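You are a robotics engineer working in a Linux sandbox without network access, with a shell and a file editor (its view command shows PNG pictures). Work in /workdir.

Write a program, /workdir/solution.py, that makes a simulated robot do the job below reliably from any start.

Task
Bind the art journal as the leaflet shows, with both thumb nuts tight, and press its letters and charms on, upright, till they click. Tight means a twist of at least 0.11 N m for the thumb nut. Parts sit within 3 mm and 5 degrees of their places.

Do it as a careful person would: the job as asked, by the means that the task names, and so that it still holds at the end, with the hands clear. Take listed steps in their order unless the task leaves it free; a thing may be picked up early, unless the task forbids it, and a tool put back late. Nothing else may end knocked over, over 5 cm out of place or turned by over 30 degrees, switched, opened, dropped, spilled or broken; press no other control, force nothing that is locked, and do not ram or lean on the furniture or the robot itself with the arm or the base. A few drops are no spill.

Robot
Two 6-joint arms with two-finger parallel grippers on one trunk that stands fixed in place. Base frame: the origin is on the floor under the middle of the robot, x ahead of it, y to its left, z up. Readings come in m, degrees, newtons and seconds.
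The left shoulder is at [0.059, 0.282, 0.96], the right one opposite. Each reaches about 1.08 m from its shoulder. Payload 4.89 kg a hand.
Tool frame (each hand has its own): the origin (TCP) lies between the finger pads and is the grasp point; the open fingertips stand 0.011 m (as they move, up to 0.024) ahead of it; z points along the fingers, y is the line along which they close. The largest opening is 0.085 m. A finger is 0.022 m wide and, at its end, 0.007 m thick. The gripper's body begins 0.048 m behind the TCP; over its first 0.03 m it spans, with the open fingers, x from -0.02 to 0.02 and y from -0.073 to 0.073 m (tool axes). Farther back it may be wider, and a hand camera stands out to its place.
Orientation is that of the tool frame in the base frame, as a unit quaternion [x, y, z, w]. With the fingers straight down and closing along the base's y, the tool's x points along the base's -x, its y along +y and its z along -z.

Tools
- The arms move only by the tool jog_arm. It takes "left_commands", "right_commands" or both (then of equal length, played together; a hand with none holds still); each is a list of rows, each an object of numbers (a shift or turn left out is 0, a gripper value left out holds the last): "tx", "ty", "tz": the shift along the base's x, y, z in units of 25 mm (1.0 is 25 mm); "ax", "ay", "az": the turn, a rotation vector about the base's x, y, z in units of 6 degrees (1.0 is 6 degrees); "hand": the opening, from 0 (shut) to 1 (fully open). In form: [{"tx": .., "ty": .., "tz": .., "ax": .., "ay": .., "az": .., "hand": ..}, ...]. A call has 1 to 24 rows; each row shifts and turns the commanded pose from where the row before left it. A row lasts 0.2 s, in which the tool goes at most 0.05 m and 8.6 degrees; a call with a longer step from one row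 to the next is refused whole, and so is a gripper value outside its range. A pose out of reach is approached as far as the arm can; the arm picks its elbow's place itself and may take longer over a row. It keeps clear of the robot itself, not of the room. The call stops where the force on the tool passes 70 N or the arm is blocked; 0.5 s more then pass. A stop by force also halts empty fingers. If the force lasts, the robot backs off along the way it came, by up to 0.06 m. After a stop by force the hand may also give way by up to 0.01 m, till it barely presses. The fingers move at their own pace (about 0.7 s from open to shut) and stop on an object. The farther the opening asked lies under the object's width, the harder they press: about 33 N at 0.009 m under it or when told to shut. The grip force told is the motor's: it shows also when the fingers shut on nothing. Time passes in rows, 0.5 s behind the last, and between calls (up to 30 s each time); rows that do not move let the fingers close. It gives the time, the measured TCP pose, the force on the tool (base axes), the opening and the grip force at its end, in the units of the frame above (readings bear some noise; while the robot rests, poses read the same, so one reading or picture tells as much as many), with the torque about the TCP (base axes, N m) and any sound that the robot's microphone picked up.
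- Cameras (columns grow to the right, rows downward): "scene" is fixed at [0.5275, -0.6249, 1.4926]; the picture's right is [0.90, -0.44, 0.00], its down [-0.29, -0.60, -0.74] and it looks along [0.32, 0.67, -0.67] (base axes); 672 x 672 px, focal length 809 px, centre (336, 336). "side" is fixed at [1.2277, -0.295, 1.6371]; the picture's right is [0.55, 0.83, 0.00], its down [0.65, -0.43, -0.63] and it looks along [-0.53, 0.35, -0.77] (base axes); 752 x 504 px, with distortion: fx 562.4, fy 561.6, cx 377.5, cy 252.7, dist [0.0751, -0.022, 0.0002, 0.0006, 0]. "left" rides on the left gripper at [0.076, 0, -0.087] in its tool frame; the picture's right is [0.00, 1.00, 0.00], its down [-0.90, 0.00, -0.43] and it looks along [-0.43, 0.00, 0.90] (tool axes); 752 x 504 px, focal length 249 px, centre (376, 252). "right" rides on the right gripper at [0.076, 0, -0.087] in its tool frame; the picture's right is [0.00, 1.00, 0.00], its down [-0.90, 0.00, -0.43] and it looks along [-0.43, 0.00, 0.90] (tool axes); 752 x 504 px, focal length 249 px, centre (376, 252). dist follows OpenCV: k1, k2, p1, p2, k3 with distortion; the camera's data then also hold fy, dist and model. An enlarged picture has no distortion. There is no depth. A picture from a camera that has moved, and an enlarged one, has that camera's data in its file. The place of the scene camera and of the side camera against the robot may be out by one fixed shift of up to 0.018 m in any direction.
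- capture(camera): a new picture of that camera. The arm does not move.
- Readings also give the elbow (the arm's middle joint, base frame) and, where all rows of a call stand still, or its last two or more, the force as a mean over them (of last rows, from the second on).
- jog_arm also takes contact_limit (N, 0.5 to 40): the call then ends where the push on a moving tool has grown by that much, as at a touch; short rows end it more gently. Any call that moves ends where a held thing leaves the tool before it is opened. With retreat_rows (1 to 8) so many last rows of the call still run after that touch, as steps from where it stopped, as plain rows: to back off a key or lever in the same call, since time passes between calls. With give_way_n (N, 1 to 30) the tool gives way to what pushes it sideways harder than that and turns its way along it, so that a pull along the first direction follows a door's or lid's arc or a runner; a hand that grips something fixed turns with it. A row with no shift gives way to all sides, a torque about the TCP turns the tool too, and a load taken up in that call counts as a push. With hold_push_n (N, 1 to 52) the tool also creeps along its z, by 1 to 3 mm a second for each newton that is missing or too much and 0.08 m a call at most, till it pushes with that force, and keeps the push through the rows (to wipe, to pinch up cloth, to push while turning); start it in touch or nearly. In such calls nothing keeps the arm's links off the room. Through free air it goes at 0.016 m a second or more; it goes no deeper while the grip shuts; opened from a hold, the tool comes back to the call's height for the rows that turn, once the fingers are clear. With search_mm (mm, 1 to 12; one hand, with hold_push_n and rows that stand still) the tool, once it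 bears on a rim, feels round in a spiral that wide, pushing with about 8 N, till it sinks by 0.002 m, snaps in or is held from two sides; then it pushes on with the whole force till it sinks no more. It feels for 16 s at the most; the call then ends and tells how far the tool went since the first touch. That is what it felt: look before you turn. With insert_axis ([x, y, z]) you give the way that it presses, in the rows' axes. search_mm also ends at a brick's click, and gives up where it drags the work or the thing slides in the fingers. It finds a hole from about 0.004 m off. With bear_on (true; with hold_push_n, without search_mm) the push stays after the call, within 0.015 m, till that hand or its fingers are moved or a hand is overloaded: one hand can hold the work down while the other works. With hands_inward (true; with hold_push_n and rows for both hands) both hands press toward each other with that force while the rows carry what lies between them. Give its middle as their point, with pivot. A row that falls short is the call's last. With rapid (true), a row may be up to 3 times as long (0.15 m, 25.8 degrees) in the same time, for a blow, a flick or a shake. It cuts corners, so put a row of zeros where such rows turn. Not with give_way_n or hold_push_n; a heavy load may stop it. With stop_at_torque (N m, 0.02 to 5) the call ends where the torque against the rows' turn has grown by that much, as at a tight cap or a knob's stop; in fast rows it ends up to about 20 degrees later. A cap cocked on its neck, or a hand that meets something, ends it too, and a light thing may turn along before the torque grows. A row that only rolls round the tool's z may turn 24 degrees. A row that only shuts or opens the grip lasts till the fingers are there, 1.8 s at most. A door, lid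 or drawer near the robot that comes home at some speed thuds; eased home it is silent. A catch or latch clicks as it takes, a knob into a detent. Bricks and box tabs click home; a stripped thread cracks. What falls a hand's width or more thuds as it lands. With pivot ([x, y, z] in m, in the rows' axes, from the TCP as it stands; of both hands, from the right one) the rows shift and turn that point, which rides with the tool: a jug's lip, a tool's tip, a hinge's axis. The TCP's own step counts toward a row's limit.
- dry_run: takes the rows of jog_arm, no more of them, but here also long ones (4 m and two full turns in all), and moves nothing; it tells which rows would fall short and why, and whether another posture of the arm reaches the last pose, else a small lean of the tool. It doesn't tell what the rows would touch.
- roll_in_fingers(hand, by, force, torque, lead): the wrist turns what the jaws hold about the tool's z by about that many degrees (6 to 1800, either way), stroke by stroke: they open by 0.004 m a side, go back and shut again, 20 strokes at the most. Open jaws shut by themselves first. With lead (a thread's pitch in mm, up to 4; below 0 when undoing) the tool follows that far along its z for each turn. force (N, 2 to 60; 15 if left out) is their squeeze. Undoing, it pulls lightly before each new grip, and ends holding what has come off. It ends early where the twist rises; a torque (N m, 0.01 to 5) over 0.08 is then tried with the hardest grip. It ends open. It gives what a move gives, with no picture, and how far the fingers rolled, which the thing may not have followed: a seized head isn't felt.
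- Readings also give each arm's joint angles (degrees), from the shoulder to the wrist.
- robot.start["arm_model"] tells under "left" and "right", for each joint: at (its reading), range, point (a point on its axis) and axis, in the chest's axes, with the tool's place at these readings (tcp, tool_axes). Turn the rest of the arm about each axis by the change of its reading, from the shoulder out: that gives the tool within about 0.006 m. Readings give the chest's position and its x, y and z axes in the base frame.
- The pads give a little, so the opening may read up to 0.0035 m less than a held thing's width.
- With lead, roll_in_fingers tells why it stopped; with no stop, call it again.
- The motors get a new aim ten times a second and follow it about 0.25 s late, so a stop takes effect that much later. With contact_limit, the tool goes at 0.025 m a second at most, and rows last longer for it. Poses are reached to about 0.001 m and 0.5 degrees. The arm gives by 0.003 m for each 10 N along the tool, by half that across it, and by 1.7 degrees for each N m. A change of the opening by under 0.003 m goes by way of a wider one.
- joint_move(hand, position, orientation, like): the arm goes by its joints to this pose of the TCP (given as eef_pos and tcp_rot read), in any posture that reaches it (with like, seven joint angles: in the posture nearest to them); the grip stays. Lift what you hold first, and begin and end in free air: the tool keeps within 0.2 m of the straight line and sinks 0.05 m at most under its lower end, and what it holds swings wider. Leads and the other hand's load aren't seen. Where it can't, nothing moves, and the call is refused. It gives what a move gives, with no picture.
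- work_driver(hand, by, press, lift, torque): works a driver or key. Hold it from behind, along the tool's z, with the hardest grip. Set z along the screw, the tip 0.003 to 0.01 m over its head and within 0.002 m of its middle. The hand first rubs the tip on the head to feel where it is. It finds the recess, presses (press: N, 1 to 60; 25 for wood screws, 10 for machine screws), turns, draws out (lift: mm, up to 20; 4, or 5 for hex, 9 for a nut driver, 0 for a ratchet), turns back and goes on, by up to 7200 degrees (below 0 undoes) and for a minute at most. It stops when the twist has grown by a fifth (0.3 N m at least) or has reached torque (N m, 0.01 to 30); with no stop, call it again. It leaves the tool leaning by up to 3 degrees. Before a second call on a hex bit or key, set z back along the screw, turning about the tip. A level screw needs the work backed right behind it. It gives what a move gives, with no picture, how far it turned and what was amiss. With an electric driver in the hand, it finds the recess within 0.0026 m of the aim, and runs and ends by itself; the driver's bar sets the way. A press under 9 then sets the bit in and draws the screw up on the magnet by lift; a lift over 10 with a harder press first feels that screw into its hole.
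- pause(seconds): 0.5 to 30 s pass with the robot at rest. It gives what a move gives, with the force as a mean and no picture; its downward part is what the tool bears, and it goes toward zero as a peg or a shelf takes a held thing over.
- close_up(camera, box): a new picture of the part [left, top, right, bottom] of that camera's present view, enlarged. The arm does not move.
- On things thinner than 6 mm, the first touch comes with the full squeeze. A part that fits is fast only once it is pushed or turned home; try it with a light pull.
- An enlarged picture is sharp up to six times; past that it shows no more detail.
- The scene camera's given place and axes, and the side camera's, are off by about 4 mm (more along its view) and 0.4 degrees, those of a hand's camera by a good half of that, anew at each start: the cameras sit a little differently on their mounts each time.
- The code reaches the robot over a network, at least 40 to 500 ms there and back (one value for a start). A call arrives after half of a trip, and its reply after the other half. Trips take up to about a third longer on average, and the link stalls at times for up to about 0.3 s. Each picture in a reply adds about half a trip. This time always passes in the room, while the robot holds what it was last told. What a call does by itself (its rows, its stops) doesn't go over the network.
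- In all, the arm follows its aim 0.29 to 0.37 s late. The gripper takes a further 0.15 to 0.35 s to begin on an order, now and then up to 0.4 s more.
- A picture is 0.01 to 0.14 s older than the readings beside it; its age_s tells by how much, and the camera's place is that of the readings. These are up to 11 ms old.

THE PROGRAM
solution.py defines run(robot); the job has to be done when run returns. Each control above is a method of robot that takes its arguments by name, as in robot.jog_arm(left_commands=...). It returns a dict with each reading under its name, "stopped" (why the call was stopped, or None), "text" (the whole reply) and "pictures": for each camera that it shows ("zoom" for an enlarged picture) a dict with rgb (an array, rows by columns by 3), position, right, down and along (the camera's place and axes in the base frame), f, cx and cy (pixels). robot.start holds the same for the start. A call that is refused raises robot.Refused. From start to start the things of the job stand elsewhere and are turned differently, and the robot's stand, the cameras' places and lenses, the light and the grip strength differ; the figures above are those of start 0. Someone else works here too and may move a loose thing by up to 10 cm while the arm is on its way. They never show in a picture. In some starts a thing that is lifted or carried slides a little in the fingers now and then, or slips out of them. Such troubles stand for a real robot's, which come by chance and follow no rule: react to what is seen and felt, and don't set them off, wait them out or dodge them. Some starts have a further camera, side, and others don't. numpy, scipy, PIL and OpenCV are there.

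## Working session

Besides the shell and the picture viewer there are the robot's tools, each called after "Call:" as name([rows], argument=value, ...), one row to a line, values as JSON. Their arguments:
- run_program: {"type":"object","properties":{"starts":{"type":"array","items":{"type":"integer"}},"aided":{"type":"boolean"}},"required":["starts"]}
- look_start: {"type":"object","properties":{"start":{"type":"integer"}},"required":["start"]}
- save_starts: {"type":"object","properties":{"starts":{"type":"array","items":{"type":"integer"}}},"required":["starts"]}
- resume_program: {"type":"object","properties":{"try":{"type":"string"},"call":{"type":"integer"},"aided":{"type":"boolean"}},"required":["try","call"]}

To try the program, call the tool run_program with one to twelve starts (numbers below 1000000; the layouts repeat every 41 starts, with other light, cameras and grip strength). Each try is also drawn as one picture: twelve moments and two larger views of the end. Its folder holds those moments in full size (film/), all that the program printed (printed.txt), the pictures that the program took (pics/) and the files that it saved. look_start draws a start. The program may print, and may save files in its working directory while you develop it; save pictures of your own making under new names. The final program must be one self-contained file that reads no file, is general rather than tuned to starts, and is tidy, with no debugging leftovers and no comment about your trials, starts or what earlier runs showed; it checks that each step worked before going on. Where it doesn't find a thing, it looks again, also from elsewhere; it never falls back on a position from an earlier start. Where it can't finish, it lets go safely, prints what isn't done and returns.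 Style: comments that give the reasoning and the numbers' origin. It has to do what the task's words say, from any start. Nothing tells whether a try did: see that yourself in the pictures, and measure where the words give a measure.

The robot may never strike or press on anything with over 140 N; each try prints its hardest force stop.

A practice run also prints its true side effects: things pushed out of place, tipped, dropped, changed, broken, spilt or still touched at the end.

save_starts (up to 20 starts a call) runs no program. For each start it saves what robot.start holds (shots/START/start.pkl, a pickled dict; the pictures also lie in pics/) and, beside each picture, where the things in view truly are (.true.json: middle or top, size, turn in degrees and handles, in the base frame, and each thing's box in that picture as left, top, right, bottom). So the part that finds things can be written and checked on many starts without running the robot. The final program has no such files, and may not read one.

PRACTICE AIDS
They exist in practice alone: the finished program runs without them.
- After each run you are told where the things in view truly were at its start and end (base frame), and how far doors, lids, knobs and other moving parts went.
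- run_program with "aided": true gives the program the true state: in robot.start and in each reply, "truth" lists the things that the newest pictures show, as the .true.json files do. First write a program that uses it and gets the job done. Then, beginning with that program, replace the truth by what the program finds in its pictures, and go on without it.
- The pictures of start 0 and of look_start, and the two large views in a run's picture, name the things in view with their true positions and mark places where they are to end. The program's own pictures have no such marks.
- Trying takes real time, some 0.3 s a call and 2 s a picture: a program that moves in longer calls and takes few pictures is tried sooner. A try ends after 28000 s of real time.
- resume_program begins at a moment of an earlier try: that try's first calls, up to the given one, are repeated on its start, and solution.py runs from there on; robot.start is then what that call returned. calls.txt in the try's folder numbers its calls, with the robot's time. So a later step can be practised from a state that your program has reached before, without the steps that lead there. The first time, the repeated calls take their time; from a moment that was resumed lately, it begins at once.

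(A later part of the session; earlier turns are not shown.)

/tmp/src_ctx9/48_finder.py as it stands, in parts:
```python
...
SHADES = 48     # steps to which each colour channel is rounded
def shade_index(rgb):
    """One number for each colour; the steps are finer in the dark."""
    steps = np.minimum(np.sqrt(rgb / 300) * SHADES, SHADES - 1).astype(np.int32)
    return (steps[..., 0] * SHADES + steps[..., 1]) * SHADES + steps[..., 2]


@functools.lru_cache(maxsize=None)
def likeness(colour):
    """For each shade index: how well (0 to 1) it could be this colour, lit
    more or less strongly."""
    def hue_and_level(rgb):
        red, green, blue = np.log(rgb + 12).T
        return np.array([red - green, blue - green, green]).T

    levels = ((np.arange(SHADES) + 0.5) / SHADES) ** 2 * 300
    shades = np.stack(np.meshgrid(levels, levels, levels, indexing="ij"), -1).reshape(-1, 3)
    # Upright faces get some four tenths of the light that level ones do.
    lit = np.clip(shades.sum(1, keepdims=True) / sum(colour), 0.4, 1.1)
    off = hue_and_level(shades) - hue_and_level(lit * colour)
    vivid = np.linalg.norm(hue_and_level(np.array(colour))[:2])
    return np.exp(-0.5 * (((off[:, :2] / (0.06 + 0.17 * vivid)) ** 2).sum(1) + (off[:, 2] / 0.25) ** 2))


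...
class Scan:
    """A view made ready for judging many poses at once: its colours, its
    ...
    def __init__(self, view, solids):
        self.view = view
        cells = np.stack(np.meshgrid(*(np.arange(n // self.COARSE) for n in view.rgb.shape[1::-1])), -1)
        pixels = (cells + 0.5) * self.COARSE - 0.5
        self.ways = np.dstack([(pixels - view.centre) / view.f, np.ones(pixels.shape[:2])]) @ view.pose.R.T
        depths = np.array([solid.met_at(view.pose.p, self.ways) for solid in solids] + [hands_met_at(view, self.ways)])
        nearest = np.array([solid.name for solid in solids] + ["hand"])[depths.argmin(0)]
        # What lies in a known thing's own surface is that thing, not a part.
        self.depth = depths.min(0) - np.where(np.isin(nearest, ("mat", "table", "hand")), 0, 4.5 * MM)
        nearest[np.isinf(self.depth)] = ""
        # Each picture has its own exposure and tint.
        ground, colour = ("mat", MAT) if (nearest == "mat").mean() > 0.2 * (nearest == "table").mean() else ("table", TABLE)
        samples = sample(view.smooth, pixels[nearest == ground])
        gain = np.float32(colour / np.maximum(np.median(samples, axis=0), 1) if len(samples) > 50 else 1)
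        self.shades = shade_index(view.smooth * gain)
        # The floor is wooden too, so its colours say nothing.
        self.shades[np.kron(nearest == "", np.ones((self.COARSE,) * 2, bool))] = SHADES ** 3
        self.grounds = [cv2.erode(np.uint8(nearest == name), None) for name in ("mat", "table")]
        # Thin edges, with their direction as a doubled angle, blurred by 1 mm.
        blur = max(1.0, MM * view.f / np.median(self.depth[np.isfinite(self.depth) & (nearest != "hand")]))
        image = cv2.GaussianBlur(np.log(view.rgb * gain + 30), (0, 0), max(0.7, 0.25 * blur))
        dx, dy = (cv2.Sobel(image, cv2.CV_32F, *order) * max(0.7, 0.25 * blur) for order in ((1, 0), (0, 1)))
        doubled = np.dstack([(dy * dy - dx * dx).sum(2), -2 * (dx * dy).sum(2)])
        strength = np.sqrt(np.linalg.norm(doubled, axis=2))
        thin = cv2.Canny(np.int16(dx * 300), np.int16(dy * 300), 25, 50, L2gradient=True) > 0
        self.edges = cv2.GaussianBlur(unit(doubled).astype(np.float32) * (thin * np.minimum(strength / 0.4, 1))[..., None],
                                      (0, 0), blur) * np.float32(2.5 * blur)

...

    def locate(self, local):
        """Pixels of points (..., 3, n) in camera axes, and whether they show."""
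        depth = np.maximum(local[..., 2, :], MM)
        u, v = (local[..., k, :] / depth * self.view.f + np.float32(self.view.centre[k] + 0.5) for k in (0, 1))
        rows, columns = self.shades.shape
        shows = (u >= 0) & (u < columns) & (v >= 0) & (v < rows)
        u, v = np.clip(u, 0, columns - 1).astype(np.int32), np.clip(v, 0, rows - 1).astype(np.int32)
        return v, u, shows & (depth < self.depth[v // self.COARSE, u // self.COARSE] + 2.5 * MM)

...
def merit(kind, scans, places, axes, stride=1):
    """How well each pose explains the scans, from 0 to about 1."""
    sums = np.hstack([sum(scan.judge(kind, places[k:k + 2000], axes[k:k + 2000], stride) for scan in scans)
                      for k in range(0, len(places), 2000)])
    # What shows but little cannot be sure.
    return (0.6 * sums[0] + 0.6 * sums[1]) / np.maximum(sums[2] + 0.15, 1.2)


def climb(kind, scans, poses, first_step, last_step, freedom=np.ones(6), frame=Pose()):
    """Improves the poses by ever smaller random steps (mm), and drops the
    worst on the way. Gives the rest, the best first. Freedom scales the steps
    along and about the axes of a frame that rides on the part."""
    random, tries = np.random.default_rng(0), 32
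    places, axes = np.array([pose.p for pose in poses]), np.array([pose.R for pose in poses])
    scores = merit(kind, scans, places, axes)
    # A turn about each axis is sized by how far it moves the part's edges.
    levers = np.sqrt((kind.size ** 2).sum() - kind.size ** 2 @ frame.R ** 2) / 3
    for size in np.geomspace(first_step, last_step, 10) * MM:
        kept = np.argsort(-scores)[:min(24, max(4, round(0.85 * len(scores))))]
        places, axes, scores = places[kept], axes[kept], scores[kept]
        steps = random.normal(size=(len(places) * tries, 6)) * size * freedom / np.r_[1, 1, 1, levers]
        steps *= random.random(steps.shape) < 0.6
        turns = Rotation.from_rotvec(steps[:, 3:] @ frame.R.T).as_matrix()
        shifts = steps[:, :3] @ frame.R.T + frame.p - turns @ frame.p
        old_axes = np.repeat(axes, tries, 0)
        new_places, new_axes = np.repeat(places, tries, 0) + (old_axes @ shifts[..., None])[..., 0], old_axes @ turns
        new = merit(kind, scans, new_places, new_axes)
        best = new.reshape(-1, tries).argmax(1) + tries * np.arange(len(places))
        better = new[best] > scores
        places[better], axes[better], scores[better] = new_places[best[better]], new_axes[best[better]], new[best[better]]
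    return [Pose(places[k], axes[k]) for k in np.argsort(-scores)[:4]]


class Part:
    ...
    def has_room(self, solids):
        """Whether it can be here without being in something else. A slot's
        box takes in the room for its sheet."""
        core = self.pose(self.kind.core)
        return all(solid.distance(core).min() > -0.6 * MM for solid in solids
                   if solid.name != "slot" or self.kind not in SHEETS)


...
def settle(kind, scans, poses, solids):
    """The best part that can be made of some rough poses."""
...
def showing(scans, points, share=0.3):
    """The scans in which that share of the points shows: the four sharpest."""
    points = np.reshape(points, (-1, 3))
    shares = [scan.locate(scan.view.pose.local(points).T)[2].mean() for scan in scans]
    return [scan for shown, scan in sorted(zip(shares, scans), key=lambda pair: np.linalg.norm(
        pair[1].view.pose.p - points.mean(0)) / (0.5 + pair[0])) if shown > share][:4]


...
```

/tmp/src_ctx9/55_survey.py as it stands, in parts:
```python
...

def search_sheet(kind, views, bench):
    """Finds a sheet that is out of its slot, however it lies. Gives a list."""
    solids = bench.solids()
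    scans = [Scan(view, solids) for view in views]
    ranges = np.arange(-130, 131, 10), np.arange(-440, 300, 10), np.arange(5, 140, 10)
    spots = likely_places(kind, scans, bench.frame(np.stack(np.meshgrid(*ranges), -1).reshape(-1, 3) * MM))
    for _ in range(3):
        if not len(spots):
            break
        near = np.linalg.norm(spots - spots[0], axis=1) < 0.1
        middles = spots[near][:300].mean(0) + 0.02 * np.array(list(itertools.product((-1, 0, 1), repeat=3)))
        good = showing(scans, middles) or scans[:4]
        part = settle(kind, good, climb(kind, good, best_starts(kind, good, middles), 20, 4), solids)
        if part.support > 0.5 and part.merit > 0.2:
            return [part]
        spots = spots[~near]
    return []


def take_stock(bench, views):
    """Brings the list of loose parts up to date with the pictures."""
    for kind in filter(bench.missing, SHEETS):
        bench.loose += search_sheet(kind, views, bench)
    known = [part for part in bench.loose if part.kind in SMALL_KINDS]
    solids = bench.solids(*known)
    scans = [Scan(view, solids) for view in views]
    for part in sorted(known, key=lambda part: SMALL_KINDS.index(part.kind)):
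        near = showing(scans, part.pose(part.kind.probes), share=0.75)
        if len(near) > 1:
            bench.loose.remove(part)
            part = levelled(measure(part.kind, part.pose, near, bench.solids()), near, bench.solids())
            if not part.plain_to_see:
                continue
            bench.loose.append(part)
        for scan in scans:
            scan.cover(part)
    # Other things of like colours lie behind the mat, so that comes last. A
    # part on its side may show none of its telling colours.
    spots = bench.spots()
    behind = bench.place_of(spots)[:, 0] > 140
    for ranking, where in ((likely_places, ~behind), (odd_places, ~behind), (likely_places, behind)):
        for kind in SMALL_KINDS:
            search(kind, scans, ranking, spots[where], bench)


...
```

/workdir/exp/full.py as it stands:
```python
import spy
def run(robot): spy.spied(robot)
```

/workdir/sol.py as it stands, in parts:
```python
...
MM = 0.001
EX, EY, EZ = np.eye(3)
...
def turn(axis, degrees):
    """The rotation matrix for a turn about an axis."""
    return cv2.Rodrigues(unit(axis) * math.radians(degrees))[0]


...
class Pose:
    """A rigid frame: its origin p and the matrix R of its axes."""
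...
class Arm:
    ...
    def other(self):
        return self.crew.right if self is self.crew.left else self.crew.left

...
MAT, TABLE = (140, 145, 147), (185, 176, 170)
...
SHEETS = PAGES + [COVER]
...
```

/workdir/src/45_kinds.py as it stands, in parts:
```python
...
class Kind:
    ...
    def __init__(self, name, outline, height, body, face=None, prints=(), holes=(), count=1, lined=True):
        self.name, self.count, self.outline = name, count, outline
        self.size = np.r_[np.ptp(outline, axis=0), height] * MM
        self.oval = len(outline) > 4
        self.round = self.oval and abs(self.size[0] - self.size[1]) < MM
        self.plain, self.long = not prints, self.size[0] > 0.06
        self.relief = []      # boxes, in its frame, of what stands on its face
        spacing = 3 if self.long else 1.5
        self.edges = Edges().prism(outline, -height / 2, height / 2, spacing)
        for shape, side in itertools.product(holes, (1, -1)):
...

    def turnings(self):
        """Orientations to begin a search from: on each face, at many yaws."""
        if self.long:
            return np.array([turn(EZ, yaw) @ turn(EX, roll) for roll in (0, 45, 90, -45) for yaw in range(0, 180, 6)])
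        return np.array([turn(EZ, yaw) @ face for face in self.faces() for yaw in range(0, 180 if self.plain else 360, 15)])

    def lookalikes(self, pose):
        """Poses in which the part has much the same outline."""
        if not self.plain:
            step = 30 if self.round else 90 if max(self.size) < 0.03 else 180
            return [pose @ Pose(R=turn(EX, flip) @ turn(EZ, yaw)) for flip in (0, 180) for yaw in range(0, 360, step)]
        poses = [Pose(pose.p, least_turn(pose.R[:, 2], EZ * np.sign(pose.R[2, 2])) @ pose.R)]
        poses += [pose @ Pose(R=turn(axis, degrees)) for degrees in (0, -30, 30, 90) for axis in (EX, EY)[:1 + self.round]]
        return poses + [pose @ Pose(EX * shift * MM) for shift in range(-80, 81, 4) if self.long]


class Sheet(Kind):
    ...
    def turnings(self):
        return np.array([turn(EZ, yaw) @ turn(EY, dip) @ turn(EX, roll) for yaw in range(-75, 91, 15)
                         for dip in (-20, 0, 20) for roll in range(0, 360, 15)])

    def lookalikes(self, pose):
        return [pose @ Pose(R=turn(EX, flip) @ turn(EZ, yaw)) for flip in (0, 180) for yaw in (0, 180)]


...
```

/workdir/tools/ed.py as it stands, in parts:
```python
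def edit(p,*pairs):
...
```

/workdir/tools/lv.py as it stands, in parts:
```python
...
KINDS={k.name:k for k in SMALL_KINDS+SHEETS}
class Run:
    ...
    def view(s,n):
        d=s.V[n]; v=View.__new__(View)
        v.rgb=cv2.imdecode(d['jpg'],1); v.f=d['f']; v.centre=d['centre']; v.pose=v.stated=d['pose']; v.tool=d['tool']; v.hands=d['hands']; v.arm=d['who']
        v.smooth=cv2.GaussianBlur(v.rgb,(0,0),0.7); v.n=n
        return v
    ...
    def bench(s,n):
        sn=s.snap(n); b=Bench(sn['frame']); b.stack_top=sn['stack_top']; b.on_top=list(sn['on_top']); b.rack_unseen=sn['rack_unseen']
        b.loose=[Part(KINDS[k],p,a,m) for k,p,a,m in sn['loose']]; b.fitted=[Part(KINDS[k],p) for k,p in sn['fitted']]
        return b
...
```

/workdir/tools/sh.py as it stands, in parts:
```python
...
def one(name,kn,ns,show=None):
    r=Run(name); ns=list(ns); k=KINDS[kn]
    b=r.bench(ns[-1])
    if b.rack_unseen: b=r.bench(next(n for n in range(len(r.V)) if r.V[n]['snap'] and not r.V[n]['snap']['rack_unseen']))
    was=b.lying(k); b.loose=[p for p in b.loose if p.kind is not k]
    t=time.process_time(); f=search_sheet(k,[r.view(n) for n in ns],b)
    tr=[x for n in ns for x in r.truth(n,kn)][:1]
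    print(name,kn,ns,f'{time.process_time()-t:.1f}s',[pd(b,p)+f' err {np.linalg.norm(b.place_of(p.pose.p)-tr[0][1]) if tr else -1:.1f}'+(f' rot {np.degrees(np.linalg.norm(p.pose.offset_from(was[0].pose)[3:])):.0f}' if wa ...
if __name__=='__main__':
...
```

View /tmp/a.png

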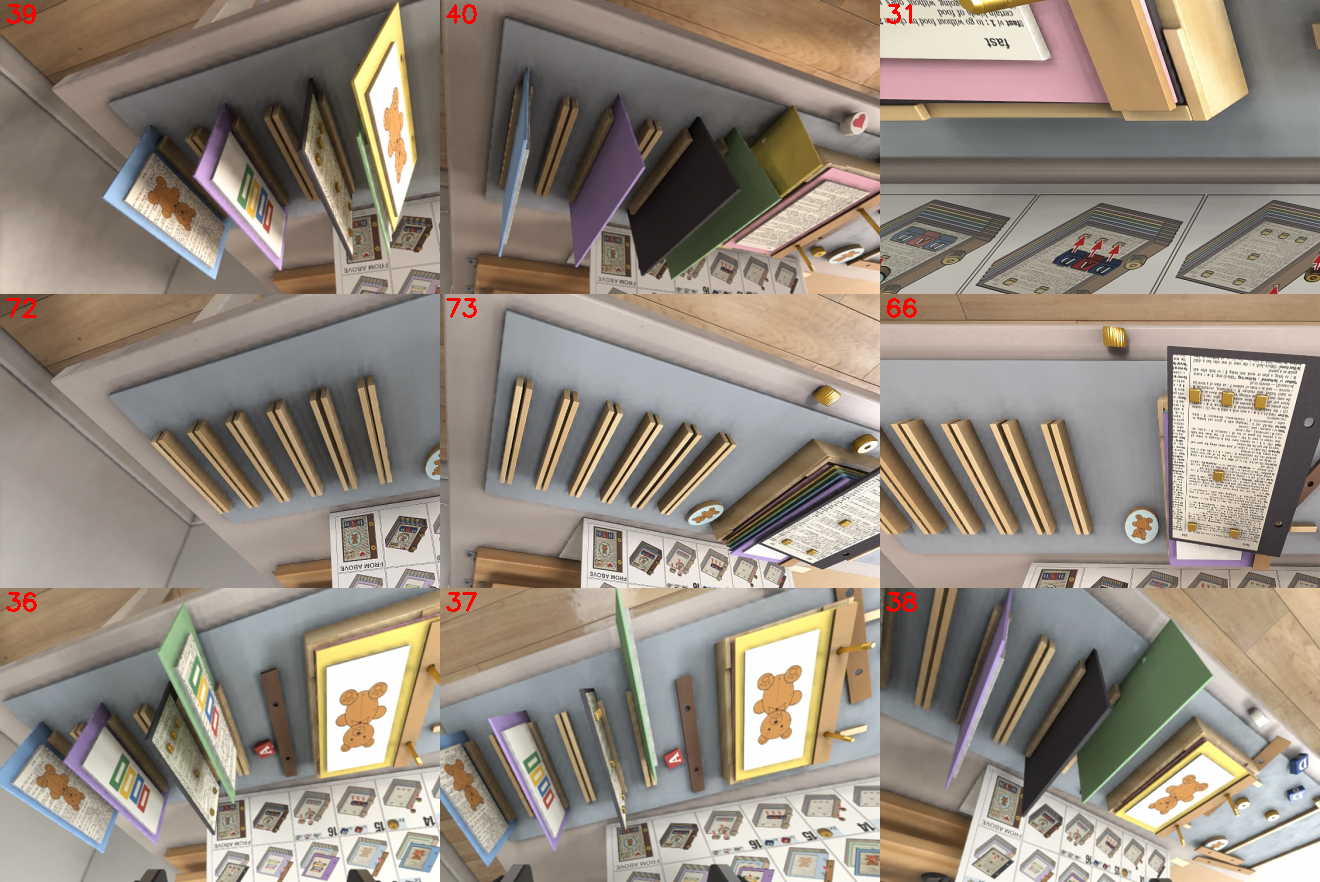

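```bash
cd /workdir; python3 - <<'E'
import sys; sys.path.insert(0,'tools')
from ed import edit
edit('src/48_finder.py',
 ('''    def locate(self, local):''','''    def blot(self, colour):
        """The cells that a sheet of the colour may fill: the large patches
        of that colour, with the paper that they frame."""
        if colour not in self.blots:
            mask = np.uint8(np.r_[likeness(colour), 0][self.shades] > 0.45)
            patches = cv2.findContours(cv2.morphologyEx(mask, cv2.MORPH_OPEN, None), cv2.RETR_EXTERNAL, cv2.CHAIN_APPROX_SIMPLE)[0]
            filled = np.zeros(mask.shape, np.float32)
            for hull in map(cv2.convexHull, patches):
                if cv2.arcLength(hull, True) > 0.15 * self.scale:
                    cv2.fillConvexPoly(filled, hull, 1)
            self.blots[colour] = cv2.resize(filled, self.depth.shape[::-1], interpolation=cv2.INTER_AREA) * self.unhidden
        return self.blots[colour]

    def locate(self, local):'''),
 ('''        blur = max(1.0, MM * view.f / np.median(self.depth[np.isfinite(self.depth) & (nearest != "hand")]))
''','''        blur = max(1.0, MM * self.scale)
'''),
 ('''        # Thin edges, with their''','''        self.unhidden, self.blots = ~np.isin(nearest, ("hand", "")), {}
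        self.scale = view.f / np.median(self.depth[self.unhidden])      # pixels to a metre
        # Thin edges, with their'''),
 ('''def climb(kind, scans, poses, first_step, last_step, freedom=np.ones(6), frame=Pose()):''',
  '''def overlap(kind, scans, places, axes):
    """How well a sheet at each pose would fill the blots of its colour: the
    area that they have in common, over the area of both together. It is far
    more forgiving than merit, but blind to which way round the sheet is."""
    points = kind.probes[kind.normals[:, 2] < -0.5] * (1, 1, 0)
    common, together = 0, 1e-6
    for scan in scans:
        blot, camera = scan.blot(kind.body), scan.view.pose
        local = camera.R.T @ axes @ points.T + camera.local(places)[:, :, None]
        # Taken a little nearer, it is not hidden by what it lies on.
        v, u, shows = scan.locate(0.98 * local)
        cell = v // Scan.COARSE, u // Scan.COARSE
        slant = np.abs(np.einsum("ni,ni->n", axes[:, :, 2], camera.p - places))
        area = (shows & scan.unhidden[cell]) * slant[:, None] / np.maximum(local[:, 2], 0.05) ** 3 * kind.size[:2].prod() / len(points)
        inside = (area * blot[cell]).sum(1)
        common += inside
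        together += area.sum(1) + blot.sum() * (Scan.COARSE / scan.view.f) ** 2 - inside
    return common / together


def climb(kind, scans, poses, first_step, last_step, freedom=np.ones(6), frame=Pose(), score=merit):'''),
 ('scores = merit(kind, scans, places, axes)\n','scores = score(kind, scans, places, axes)\n'),
 ('new = merit(kind, scans, new_places, new_axes)','new = score(kind, scans, new_places, new_axes)'))
edit('src/45_kinds.py',('self.name, self.count, self.outline = name, count, outline','self.name, self.count, self.outline, self.body = name, count, outline, body'),
 (('''    def turnings(self):
        return np.array([turn(EZ, yaw) @ turn(EY, dip)''','''    def lookalikes(self, pose):
        return [pose @ Pose(R=turn(EX, flip) @ turn(EZ, yaw)) for flip in (0, 180) for yaw in (0, 180)]'''),''))
edit('src/55_survey.py',
 (('def search_sheet','def take_stock'),'''def search_sheet(kind, views, bench):
    """Finds a sheet that is out of its slot, however it lies. Gives a list."""
    solids, random = bench.solids(), np.random.default_rng(0)
    scans = [Scan(view, solids) for view in views]
    ranges = np.arange(-150, 151, 8), np.arange(-480, 300, 8), np.arange(0, 150, 8)
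    spots = bench.frame(np.stack(np.meshgrid(*ranges), -1).reshape(-1, 3) * MM)
    votes = np.zeros(len(spots))
    for scan in scans:
        v, u, shows = scan.locate(scan.view.pose.local(spots).T)
        votes += shows * (2 * scan.blot(kind.body)[v // Scan.COARSE, u // Scan.COARSE] - 1)
    if votes.max() < 1:
        return []
    # Some point of the sheet is at a spot that most pictures show in its colour.
    spots, count = spots[votes >= max(1, votes.max() - 1)], 30000
    axes = Rotation.random(count, random_state=0).as_matrix()
    places = random.choice(spots, count) - np.einsum("nij,nj->ni", axes, 0.8 * random.choice(kind.probes, count))
    starts = [Pose(places[k], axes[k]) for k in np.argsort(-overlap(kind, scans, places, axes))[:24]]
    parts = []
    for pose in climb(kind, scans, starts, 30, 3, score=overlap):
        if not any(np.linalg.norm(pose.p - part.pose.p) < 5 * MM for part in parts):
            parts.append(settle(kind, showing(scans, pose(kind.probes), 0.1) or scans[:4], kind.lookalikes(pose), solids))
    best = max(parts, key=lambda part: part.rank)
    DBG.append((best, overlap(kind, scans, best.pose.p[None], best.pose.R[None])[0], best.has_room(solids)))
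    return [best] if best.support > 0.5 and best.merit > 0.2 else []


DBG = []


'''))
E
sed -i "s/    tr=\[x for n/    if sol.DBG: d=sol.DBG.pop(); print('   ',pd(b,d[0]),round(d[1],2),d[2],end=' || ')\n    tr=[x for n/; s/print(name,kn,ns,f'{time.process_time()-t:.1f}s',\[pd(b,p)+/print(name[4:],len(ns),f'{time.process_time()-t:.1f}s',['FOUND'+/" tools/sh.py
python3 tools/build.py exp/full.py; export OMP_NUM_THREADS=1; python3 tools/sh.py > /tmp/o1 & (python3 tools/sh.py 022_start36; python3 tools/sh.py 022_start29) >/tmp/o2; wait; cat /tmp/o1 /tmp/o2
```

```text
    front cover [-39.9   3.8  68. ] y-2.1 t0.0 s0.38 m0.38 0.36 True || start25 3 4.2s [] ([-40.0, 1.9, 79.8], -93.0, 12)
    front cover [-20.9  35.4  72.3] y52.2 t82.4 s0.33 m0.07 0.33 False || start25 8 4.9s [] ([-40.0, 1.9, 79.8], -93.0, 12)
    front cover [-95.1  -6.4 109. ] y113.9 t33.1 s0.43 m0.12 0.01 False || start25 2 1.4s [] ([-40.0, 1.9, 79.8], -93.0, 12)
    pink page [-1.4 -0.3 35. ] y-1.0 t0.0 s0.76 m0.51 0.97 True || start36 3 4.3s ['FOUND err -1.0'] 
    yellow page [ -34.6 -110.3  -19.8] y-178.4 t72.3 s0.40 m0.38 0.29 False || start130 3 5.3s [] 
    yellow page [ -53.5 -118.5  -17.1] y178.5 t96.6 s0.36 m0.25 0.66 False || start130 8 7.2s [] 
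    yellow page [-38.4 -77.  -10. ] y51.2 t95.0 s0.51 m0.13 0.53 False || start130 2 4.1s [] 
    pink page [ -53.5 -116.8   45.9] y-7.9 t56.9 s0.76 m0.50 0.99 True || start131 3 3.0s ['FOUND err -1.0'] 
    pink page [ -50.8 -108.1   25.6] y-0.0 t27.1 s0.72 m0.45 0.87 True || start131 3 3.3s ['FOUND err -1.0'] 
    pink page [-59.6 -37.1  38.4] y13.2 t1.8 s0.78 m0.56 0.95 True || start136 3 4.2s ['FOUND err -1.0'] 
    green page [ -53.3 -159.5   53.8] y0.2 t90.4 s0.61 m0.34 0.9 True || start19 3 3.8s ['FOUND err -1.0'] 
start129 3 1.3s [] 
start129 2 0.8s [] 
    pink page [   0.5 -248.6   53.6] y-0.1 t91.3 s0.80 m0.45 0.87 True || start36 2 2.6s ['FOUND err -1.0'] 
    yellow page [   0.8 -338.8   53.3] y-0.2 t91.3 s0.86 m0.48 0.76 True || start36 2 4.3s ['FOUND err -1.0 rot 1'] 
    green page [ 1.000e-01 -1.588e+02  5.400e+01] y-179.9 t91.2 s0.69 m0.37 0.67 True || start36 2 4.5s ['FOUND err -1.0 rot 180'] 
    blue page [  12.9 -382.4   45.4] y-1.4 t91.1 s0.52 m0.30 0.61 False || start36 2 3.9s ['FOUND err -1.0 rot 1'] 
    purple page [   0.7 -293.7   53.4] y-0.2 t91.3 s0.80 m0.42 0.91 True || start36 2 2.2s ['FOUND err -1.0 rot 1'] 
    front cover [   0.4 -204.7   53.8] y-0.1 t89.9 s0.73 m0.33 0.57 True || start36 2 3.6s ['FOUND err 1.8 rot 0'] 
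    pink page [-1.000e-01 -2.489e+02  5.370e+01] y-0.1 t91.4 s0.76 m0.44 0.86 True || start29 2 2.6s ['FOUND err -1.0 rot 1'] 
    yellow page [ 1.000e-01 -3.391e+02  5.380e+01] y-0.1 t91.2 s0.83 m0.47 0.77 True || start29 2 3.5s ['FOUND err -1.0 rot 2'] 
    green page [  -0.3 -159.    53.5] y0.3 t91.2 s0.64 m0.34 0.71 True || start29 2 2.2s ['FOUND err -1.0 rot 1'] 
    blue page [ 3.000e-01 -3.842e+02  4.510e+01] y-179.7 t90.1 s0.52 m0.33 0.26 False || start29 2 4.7s ['FOUND err -1.0 rot 180'] 
    purple page [   0.  -294.    53.7] y-0.0 t91.3 s0.80 m0.43 0.94 True || start29 2 3.1s ['FOUND err -1.0 rot 1'] 
    front cover [-1.00e-01 -2.05e+02  5.36e+01] y-0.0 t89.9 s0.71 m0.40 0.47 True || start29 2 4.2s ['FOUND err 2.7 rot 0'] 
```

```bash
cd /workdir; cat > /tmp/bl.py <<'E'
import sys; sys.path.insert(0,'tools')
from lv import *
ims=[]
for name,kn,ns in (('022_start130','yellow page',[28,29,30]),('022_start25','front cover',[61,62,63]),('022_start29','blue page',[20,21,21])):
    r=Run(name); row=[]
    for n in ns:
        b=r.bench(max(n,24)); b.loose=[p for p in b.loose if p.kind.name!=kn]
        sc=Scan(r.view(n),b.solids()); bl=cv2.resize(sc.blot(KINDS[kn].body).astype(np.float32),sc.view.rgb.shape[1::-1])
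        im=sc.view.rgb[...,::-1].astype(np.float32); m=np.r_[likeness(KINDS[kn].body),0][sc.shades]>.45
        im[...,2]=im[...,2]*(1-.6*bl)+255*.6*bl; im[m]=(0,255,0)
        row.append(cv2.resize(np.uint8(im),(440,295),interpolation=cv2.INTER_AREA))
    ims.append(np.hstack(row))
cv2.imwrite('/tmp/a.png',np.vstack(ims))
E
python3 /tmp/bl.py
```

```text
(no output)
```

View /tmp/a.png

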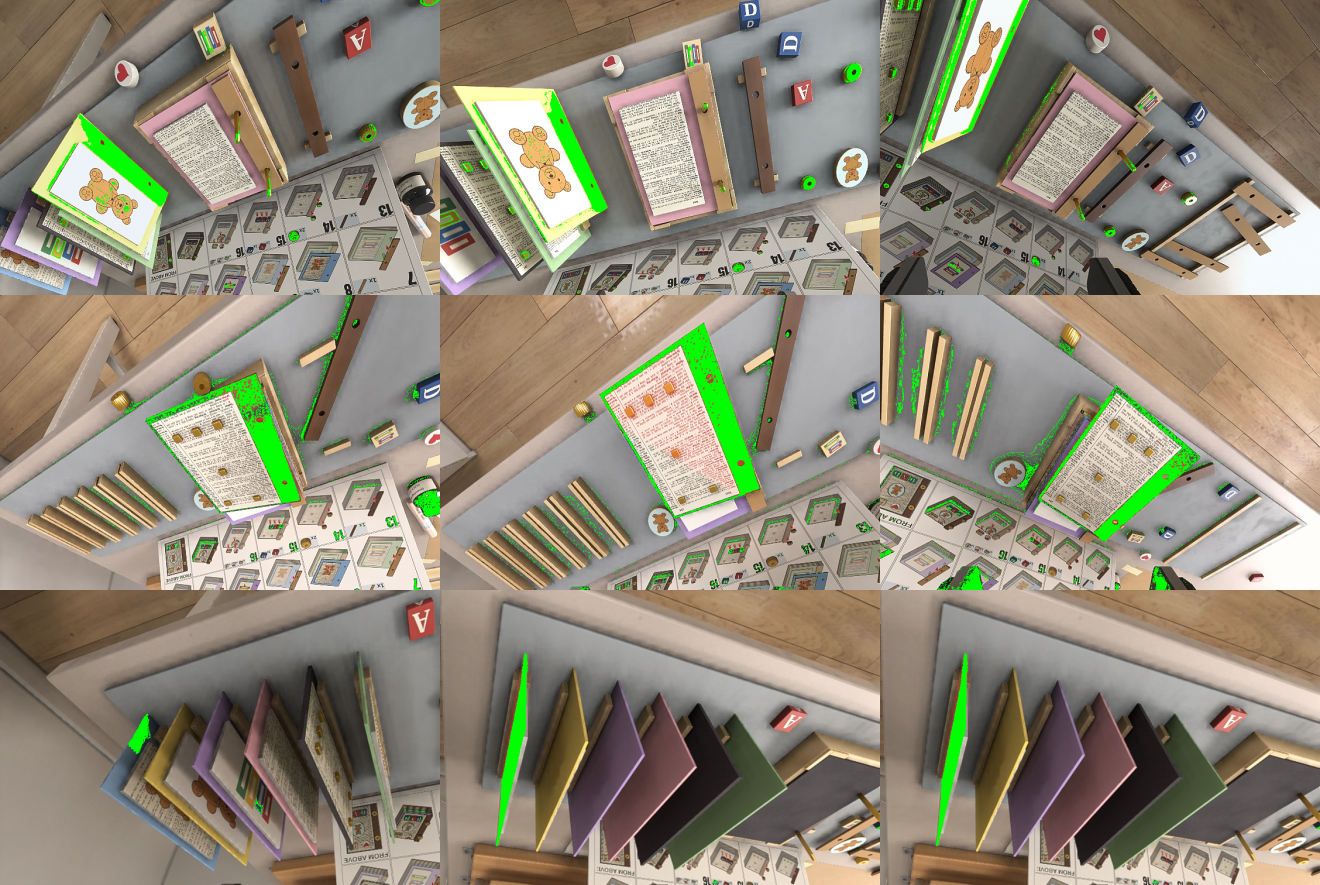

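```bash
cd /workdir; python3 - <<'E'
import sys; sys.path.insert(0,'tools')
from ed import edit
edit('src/48_finder.py',
 ('def likeness(colour):','def likeness(colour, brightest=1.1):'),
 ('0.4, 1.1)','0.4, brightest)'),
 ('''            mask = np.uint8(np.r_[likeness(colour), 0][self.shades] > 0.45)
            patches = cv2.findContours(cv2.morphologyEx(mask, cv2.MORPH_OPEN, None), cv2.RETR_EXTERNAL, cv2.CHAIN_APPROX_SIMPLE)[0]
''','''            # A sheet that faces the lamp is far brighter than the shaded mat.
            like = likeness(colour, 1.6) * (likeness(colour, 1.6) > likeness(MAT))
            mask = np.uint8(cv2.blur(like[self.all_shades], (3, 3)) > 0.4)
            patches = cv2.findContours(mask, cv2.RETR_EXTERNAL, cv2.CHAIN_APPROX_SIMPLE)[0]
'''),
 ('''        self.shades = shade_index(view.smooth * gain)
''','''        self.all_shades = shade_index(view.smooth * gain)
'''),
 ('''        self.shades[np.kron(nearest == "", np.ones((self.COARSE,) * 2, bool))] = SHADES ** 3''',
  '''        self.shades = np.where(np.kron(nearest == "", np.ones((self.COARSE,) * 2, bool)), SHADES ** 3, self.all_shades)'''),
 ('''def climb(kind,''','''def sheet_merit(kind, scans, places, axes):
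    return overlap(kind, scans, places, axes) + merit(kind, scans, places, axes, stride=2)


def climb(kind,'''))
edit('src/55_survey.py',('score=overlap','score=sheet_merit'),('-overlap(kind, scans, places, axes))[:24]','-sheet_merit(kind, scans, places, axes))[:24]'))
E
sed -i 's/m=np.r_\[likeness(KINDS\[kn\].body),0\]\[sc.shades\]>.45/c=KINDS[kn].body; m=(likeness(c,1.6)*(likeness(c,1.6)>likeness(MAT)))[sc.all_shades]>.4/' /tmp/bl.py
python3 tools/build.py exp/full.py; export OMP_NUM_THREADS=1; (python3 tools/sh.py; python3 /tmp/bl.py) > /tmp/o1 & (python3 tools/sh.py 022_start36; python3 tools/sh.py 022_start29) >/tmp/o2; wait; cat /tmp/o1 /tmp/o2
```

```text
    front cover [-39.5   3.   77.3] y-2.6 t11.8 s0.90 m0.67 0.3 True || start25 3 4.8s ['FOUND err 2.8'] 
    front cover [-54.4  58.2  40.8] y-142.7 t97.7 s0.26 m0.08 0.15 False || start25 8 4.4s [] ([-40.0, 1.9, 79.8], -93.0, 12)
    front cover [-68.9 -43.2 130.5] y83.0 t49.4 s0.38 m0.12 0.21 True || start25 2 1.2s [] ([-40.0, 1.9, 79.8], -93.0, 12)
    pink page [-1.5 -0.3 35. ] y-1.0 t0.0 s0.76 m0.51 0.97 True || start36 3 3.0s ['FOUND err -1.0'] 
    yellow page [ -30.3 -172.4   -4.7] y-178.3 t6.7 s0.45 m0.41 0.36 False || start130 3 5.3s [] 
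    yellow page [-36.3 -78.  -34.8] y93.0 t147.2 s0.50 m0.22 0.78 False || start130 8 5.8s ['FOUND err -1.0'] 
    yellow page [ -33.3 -138.    51.4] y1.9 t70.3 s0.73 m0.42 0.76 True || start130 2 2.9s ['FOUND err -1.0'] 
    pink page [ -53.5 -116.8   45.9] y-7.9 t56.9 s0.76 m0.50 0.98 True || start131 3 1.9s ['FOUND err -1.0'] 
    pink page [ -50.8 -108.1   25.6] y-0.0 t27.1 s0.72 m0.45 0.94 True || start131 3 2.9s ['FOUND err -1.0'] 
    pink page [-59.6 -37.1  38.4] y13.2 t1.8 s0.77 m0.56 0.94 True || start136 3 3.1s ['FOUND err -1.0'] 
    green page [ -53.3 -159.5   53.8] y0.1 t90.4 s0.61 m0.34 0.9 True || start19 3 3.4s ['FOUND err -1.0'] 
start129 3 0.8s [] 
start129 2 0.5s [] 
    pink page [   0.5 -248.6   53.6] y-0.2 t91.3 s0.80 m0.45 0.87 True || start36 2 2.5s ['FOUND err -1.0'] 
    yellow page [   0.8 -338.8   53.3] y-0.2 t91.3 s0.86 m0.48 0.82 True || start36 2 2.6s ['FOUND err -1.0 rot 1'] 
    green page [ 1.000e-01 -1.588e+02  5.400e+01] y-179.9 t91.2 s0.69 m0.37 0.65 True || start36 2 1.9s ['FOUND err -1.0 rot 180'] 
    blue page [   0.9 -383.8   53.3] y-0.2 t91.3 s0.88 m0.37 0.54 True || start36 2 3.3s ['FOUND err -1.0 rot 0'] 
    purple page [   0.6 -293.7   53.4] y-0.2 t91.3 s0.80 m0.42 0.95 True || start36 2 2.6s ['FOUND err -1.0 rot 1'] 
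    front cover [ -18.8 -198.8   25. ] y93.1 t90.7 s0.47 m0.18 0.36 False || start36 2 3.1s [] ([0.1, -202.9, 53.9], 90.0, 90)
    pink page [-1.000e-01 -2.489e+02  5.380e+01] y-0.1 t91.4 s0.75 m0.44 0.8 True || start29 2 3.0s ['FOUND err -1.0 rot 1'] 
    yellow page [ 1.000e-01 -3.391e+02  5.380e+01] y-0.0 t91.2 s0.83 m0.47 0.77 True || start29 2 2.1s ['FOUND err -1.0 rot 2'] 
    green page [  -0.3 -159.    53.5] y0.3 t91.2 s0.65 m0.34 0.76 True || start29 2 2.3s ['FOUND err -1.0 rot 1'] 
    blue page [ 1.000e-01 -3.841e+02  4.540e+01] y-0.8 t92.4 s0.58 m0.34 0.46 False || start29 2 3.8s ['FOUND err -1.0 rot 1'] 
    purple page [   0.  -294.    53.7] y-0.1 t91.3 s0.80 m0.43 0.91 True || start29 2 1.8s ['FOUND err -1.0 rot 1'] 
    front cover [-1.000e-01 -2.051e+02  5.360e+01] y-0.0 t89.9 s0.71 m0.40 0.42 True || start29 2 2.5s ['FOUND err 2.7 rot 0'] 
```

View /tmp/a.png

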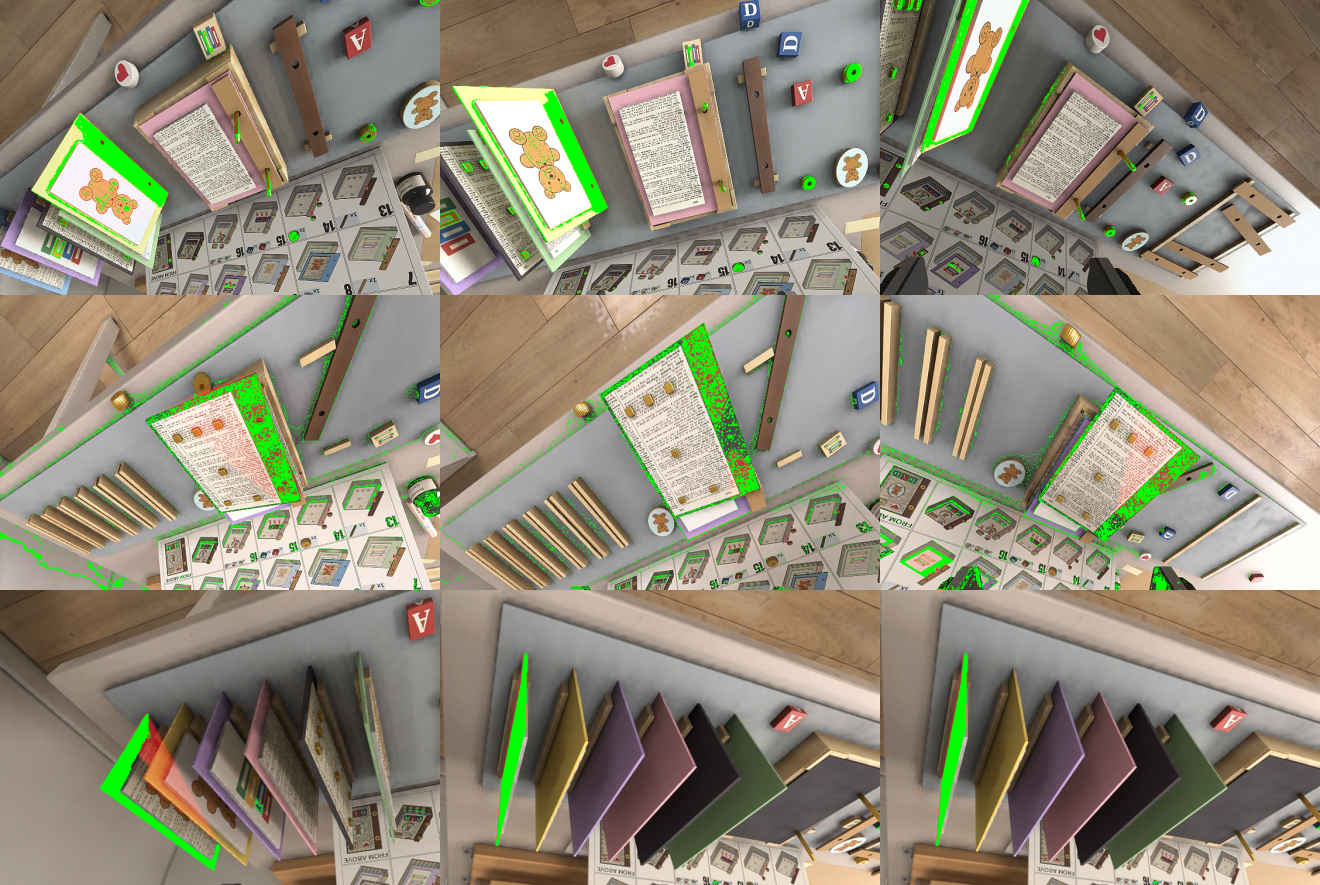

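```bash
cd /workdir; python3 - <<'E'
import sys; sys.path.insert(0,'tools')
from ed import edit
edit('src/48_finder.py',
 ('''            like = likeness(colour, 1.6) * (likeness(colour, 1.6) > likeness(MAT))
            mask = np.uint8(cv2.blur(like[self.all_shades], (3, 3)) > 0.4)
''','''            mask = np.uint8(cv2.blur(likeness(colour, 1.5 if sum(colour) > sum(MAT) else 1.1)[self.all_shades], (3, 3)) > 0.35)
'''),
 ('''* self.unhidden
''','''* (
                self.unhidden & (self.open | (cv2.resize(mask, self.depth.shape[::-1]) > 0)))
'''),
 ('''self.unhidden, self.blots = ~np.isin(nearest, ("hand", "")), {}''','''self.unhidden, self.blots = ~np.isin(nearest, ("hand", "")), {}
        self.open = ~np.isin(nearest, [kind.name for kind in SHEETS])'''))
edit('src/55_survey.py',(('def search_sheet','DBG = []'),'''def resting_poses(kind, bench, spots, count=40000):
    """Random poses in which a sheet could rest near the spots: one edge about
    level, and its lowest corner on the mat, on the rack or on the stack."""
    random = np.random.default_rng(0)
    angles = np.c_[random.uniform(0, 360, count), random.normal(0, 10, count), random.uniform(0, 360, count)]
    axes = Rotation.from_euler("ZYX", angles, degrees=True).as_matrix()
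    axes[::5] = axes[::5] @ turn(EZ, 90)
    places = random.choice(spots, count) - np.einsum("nij,nj->ni", axes, 0.8 * random.choice(kind.probes, count))
    ground = random.choice([0, 0, 0, 20, bench.stack_top], count) * MM
    places[:, 2] = bench.frame.p[2] + ground + np.abs(axes[:, 2]) @ kind.size / 2
    return places, axes


def search_sheet(kind, views, bench):
    """Finds a sheet that is out of its slot, however it lies. Gives a list."""
    solids = bench.solids()
    scans = [Scan(view, solids) for view in views]
    ranges = np.arange(-150, 151, 8), np.arange(-480, 300, 8), np.arange(0, 120, 8)
    spots = bench.frame(np.stack(np.meshgrid(*ranges), -1).reshape(-1, 3) * MM)
    votes = np.zeros(len(spots))
    for scan in scans:
        v, u, shows = scan.locate(scan.view.pose.local(spots).T)
        votes += shows * (scan.blot(kind.body)[v // Scan.COARSE, u // Scan.COARSE] - 0.3)
    if votes.max() < 0.5:
        return []
    places, axes = resting_poses(kind, bench, spots[votes > 0.55 * votes.max()])
    rough, parts = [], []
    for score in (overlap, functools.partial(merit, stride=2)):
        starts = [Pose(places[k], axes[k]) for k in np.argsort(-score(kind, scans, places, axes))[:24]]
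        rough += climb(kind, scans, starts, 25, 3, score=score)
    for number, pose in enumerate(rough):
        if all(np.linalg.norm(pose.p - other.p) > 6 * MM for other in rough[:number]):
            parts.append(settle(kind, showing(scans, pose(kind.probes), 0.1) or scans[:4], kind.lookalikes(pose), solids))
    best = max(parts, key=lambda part: part.rank + part.has_room(solids))
    DBG.append((best, overlap(kind, scans, best.pose.p[None], best.pose.R[None])[0], best.has_room(solids)))
    return [best] if best.support > 0.5 and best.merit > 0.25 and best.has_room(solids) else []


'''))
edit('src/48_finder.py',(('def sheet_merit','def climb(kind,'),''))
E
python3 tools/build.py exp/full.py; export OMP_NUM_THREADS=1; (python3 tools/sh.py) > /tmp/o1 & (python3 tools/sh.py 022_start36; python3 tools/sh.py 022_start29) >/tmp/o2; wait; cat /tmp/o1 /tmp/o2
```

```text
    front cover [-39.5   3.   77.3] y-2.6 t11.8 s0.90 m0.67 0.52 True || start25 3 6.6s ['FOUND err 2.8'] 
    front cover [-39.1   3.6  65.4] y-2.8 t0.0 s0.47 m0.39 0.48 True || start25 8 12.6s [] ([-40.0, 1.9, 79.8], -93.0, 12)
    front cover [-42.6 -40.7  87. ] y-160.8 t16.1 s0.45 m0.32 0.0 True || start25 2 3.1s [] ([-40.0, 1.9, 79.8], -93.0, 12)
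    pink page [-1.4 -0.3 35. ] y-1.0 t0.0 s0.76 m0.50 0.96 True || start36 3 3.1s ['FOUND err -1.0'] 
    yellow page [ -33.3 -137.9   51.7] y1.8 t70.4 s0.83 m0.44 0.59 True || start130 3 7.1s ['FOUND err -1.0'] 
    yellow page [ -33.2 -138.2   51. ] y1.9 t70.1 s0.82 m0.38 0.11 True || start130 8 7.2s ['FOUND err -1.0'] 
    yellow page [ -33.3 -138.    51.4] y1.9 t70.3 s0.73 m0.42 0.61 True || start130 2 2.6s ['FOUND err -1.0'] 
    pink page [ -53.5 -116.8   45.9] y-7.9 t56.9 s0.76 m0.50 0.82 True || start131 3 6.7s ['FOUND err -1.0'] 
    pink page [ -50.8 -108.1   25.6] y-0.0 t27.1 s0.72 m0.45 0.88 True || start131 3 4.5s ['FOUND err -1.0'] 
    pink page [-59.6 -37.1  38.4] y13.2 t1.8 s0.77 m0.56 0.94 True || start136 3 3.8s ['FOUND err -1.0'] 
    green page [ -53.3 -159.5   53.8] y0.1 t90.4 s0.61 m0.34 0.9 True || start19 3 2.3s ['FOUND err -1.0'] 
start129 3 0.8s [] 
start129 2 0.5s [] 
    pink page [   0.5 -248.6   53.6] y-0.2 t91.3 s0.79 m0.45 0.81 True || start36 2 3.8s ['FOUND err -1.0'] 
    yellow page [   0.8 -338.8   53.3] y-0.2 t91.3 s0.86 m0.48 0.65 True || start36 2 4.4s ['FOUND err -1.0 rot 1'] 
    green page [ 1.000e-01 -1.588e+02  5.400e+01] y-179.9 t91.2 s0.69 m0.37 0.82 True || start36 2 3.7s ['FOUND err -1.0 rot 180'] 
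    blue page [   0.9 -383.8   53.3] y-0.2 t91.3 s0.88 m0.37 0.89 True || start36 2 4.7s ['FOUND err -1.0 rot 0'] 
    purple page [   0.7 -293.7   53.4] y-0.2 t91.3 s0.80 m0.42 0.91 True || start36 2 2.9s ['FOUND err -1.0 rot 1'] 
    front cover [   0.4 -204.7   53.8] y-0.1 t89.9 s0.74 m0.33 0.35 True || start36 2 4.1s ['FOUND err 1.8 rot 0'] 
    pink page [-1.000e-01 -2.489e+02  5.370e+01] y-0.1 t91.4 s0.75 m0.44 0.77 True || start29 2 2.7s ['FOUND err -1.0 rot 1'] 
    yellow page [ 1.000e-01 -3.391e+02  5.380e+01] y-0.0 t91.2 s0.83 m0.47 0.62 True || start29 2 2.3s ['FOUND err -1.0 rot 2'] 
    green page [  -0.3 -159.    53.5] y-179.8 t91.2 s0.62 m0.34 0.83 True || start29 2 3.1s ['FOUND err -1.0 rot 180'] 
    blue page [   1.2 -385.8   52.6] y0.2 t91.2 s0.67 m0.34 0.63 True || start29 2 5.3s ['FOUND err -1.0 rot 0'] 
    purple page [   0.  -294.    53.7] y-0.1 t91.3 s0.80 m0.43 0.82 True || start29 2 4.0s ['FOUND err -1.0 rot 1'] 
    front cover [-1.00e-01 -2.05e+02  5.36e+01] y-0.0 t89.9 s0.71 m0.40 0.34 True || start29 2 6.4s ['FOUND err 2.7 rot 0'] /workdir/sol.py:1152: RuntimeWarning: divide by zero encountered in divide
  x, y = (way[:, k] - local[:, k] / local[:, 2] * way[:, 2] for k in (0, 1))
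/workdir/sol.py:1154: RuntimeWarning: invalid value encountered in subtract
  agree = (found[..., 0] * (x * x - y * y) + found[..., 1] * 2 * x * y) / (x * x + y * y + 1e-3)
```

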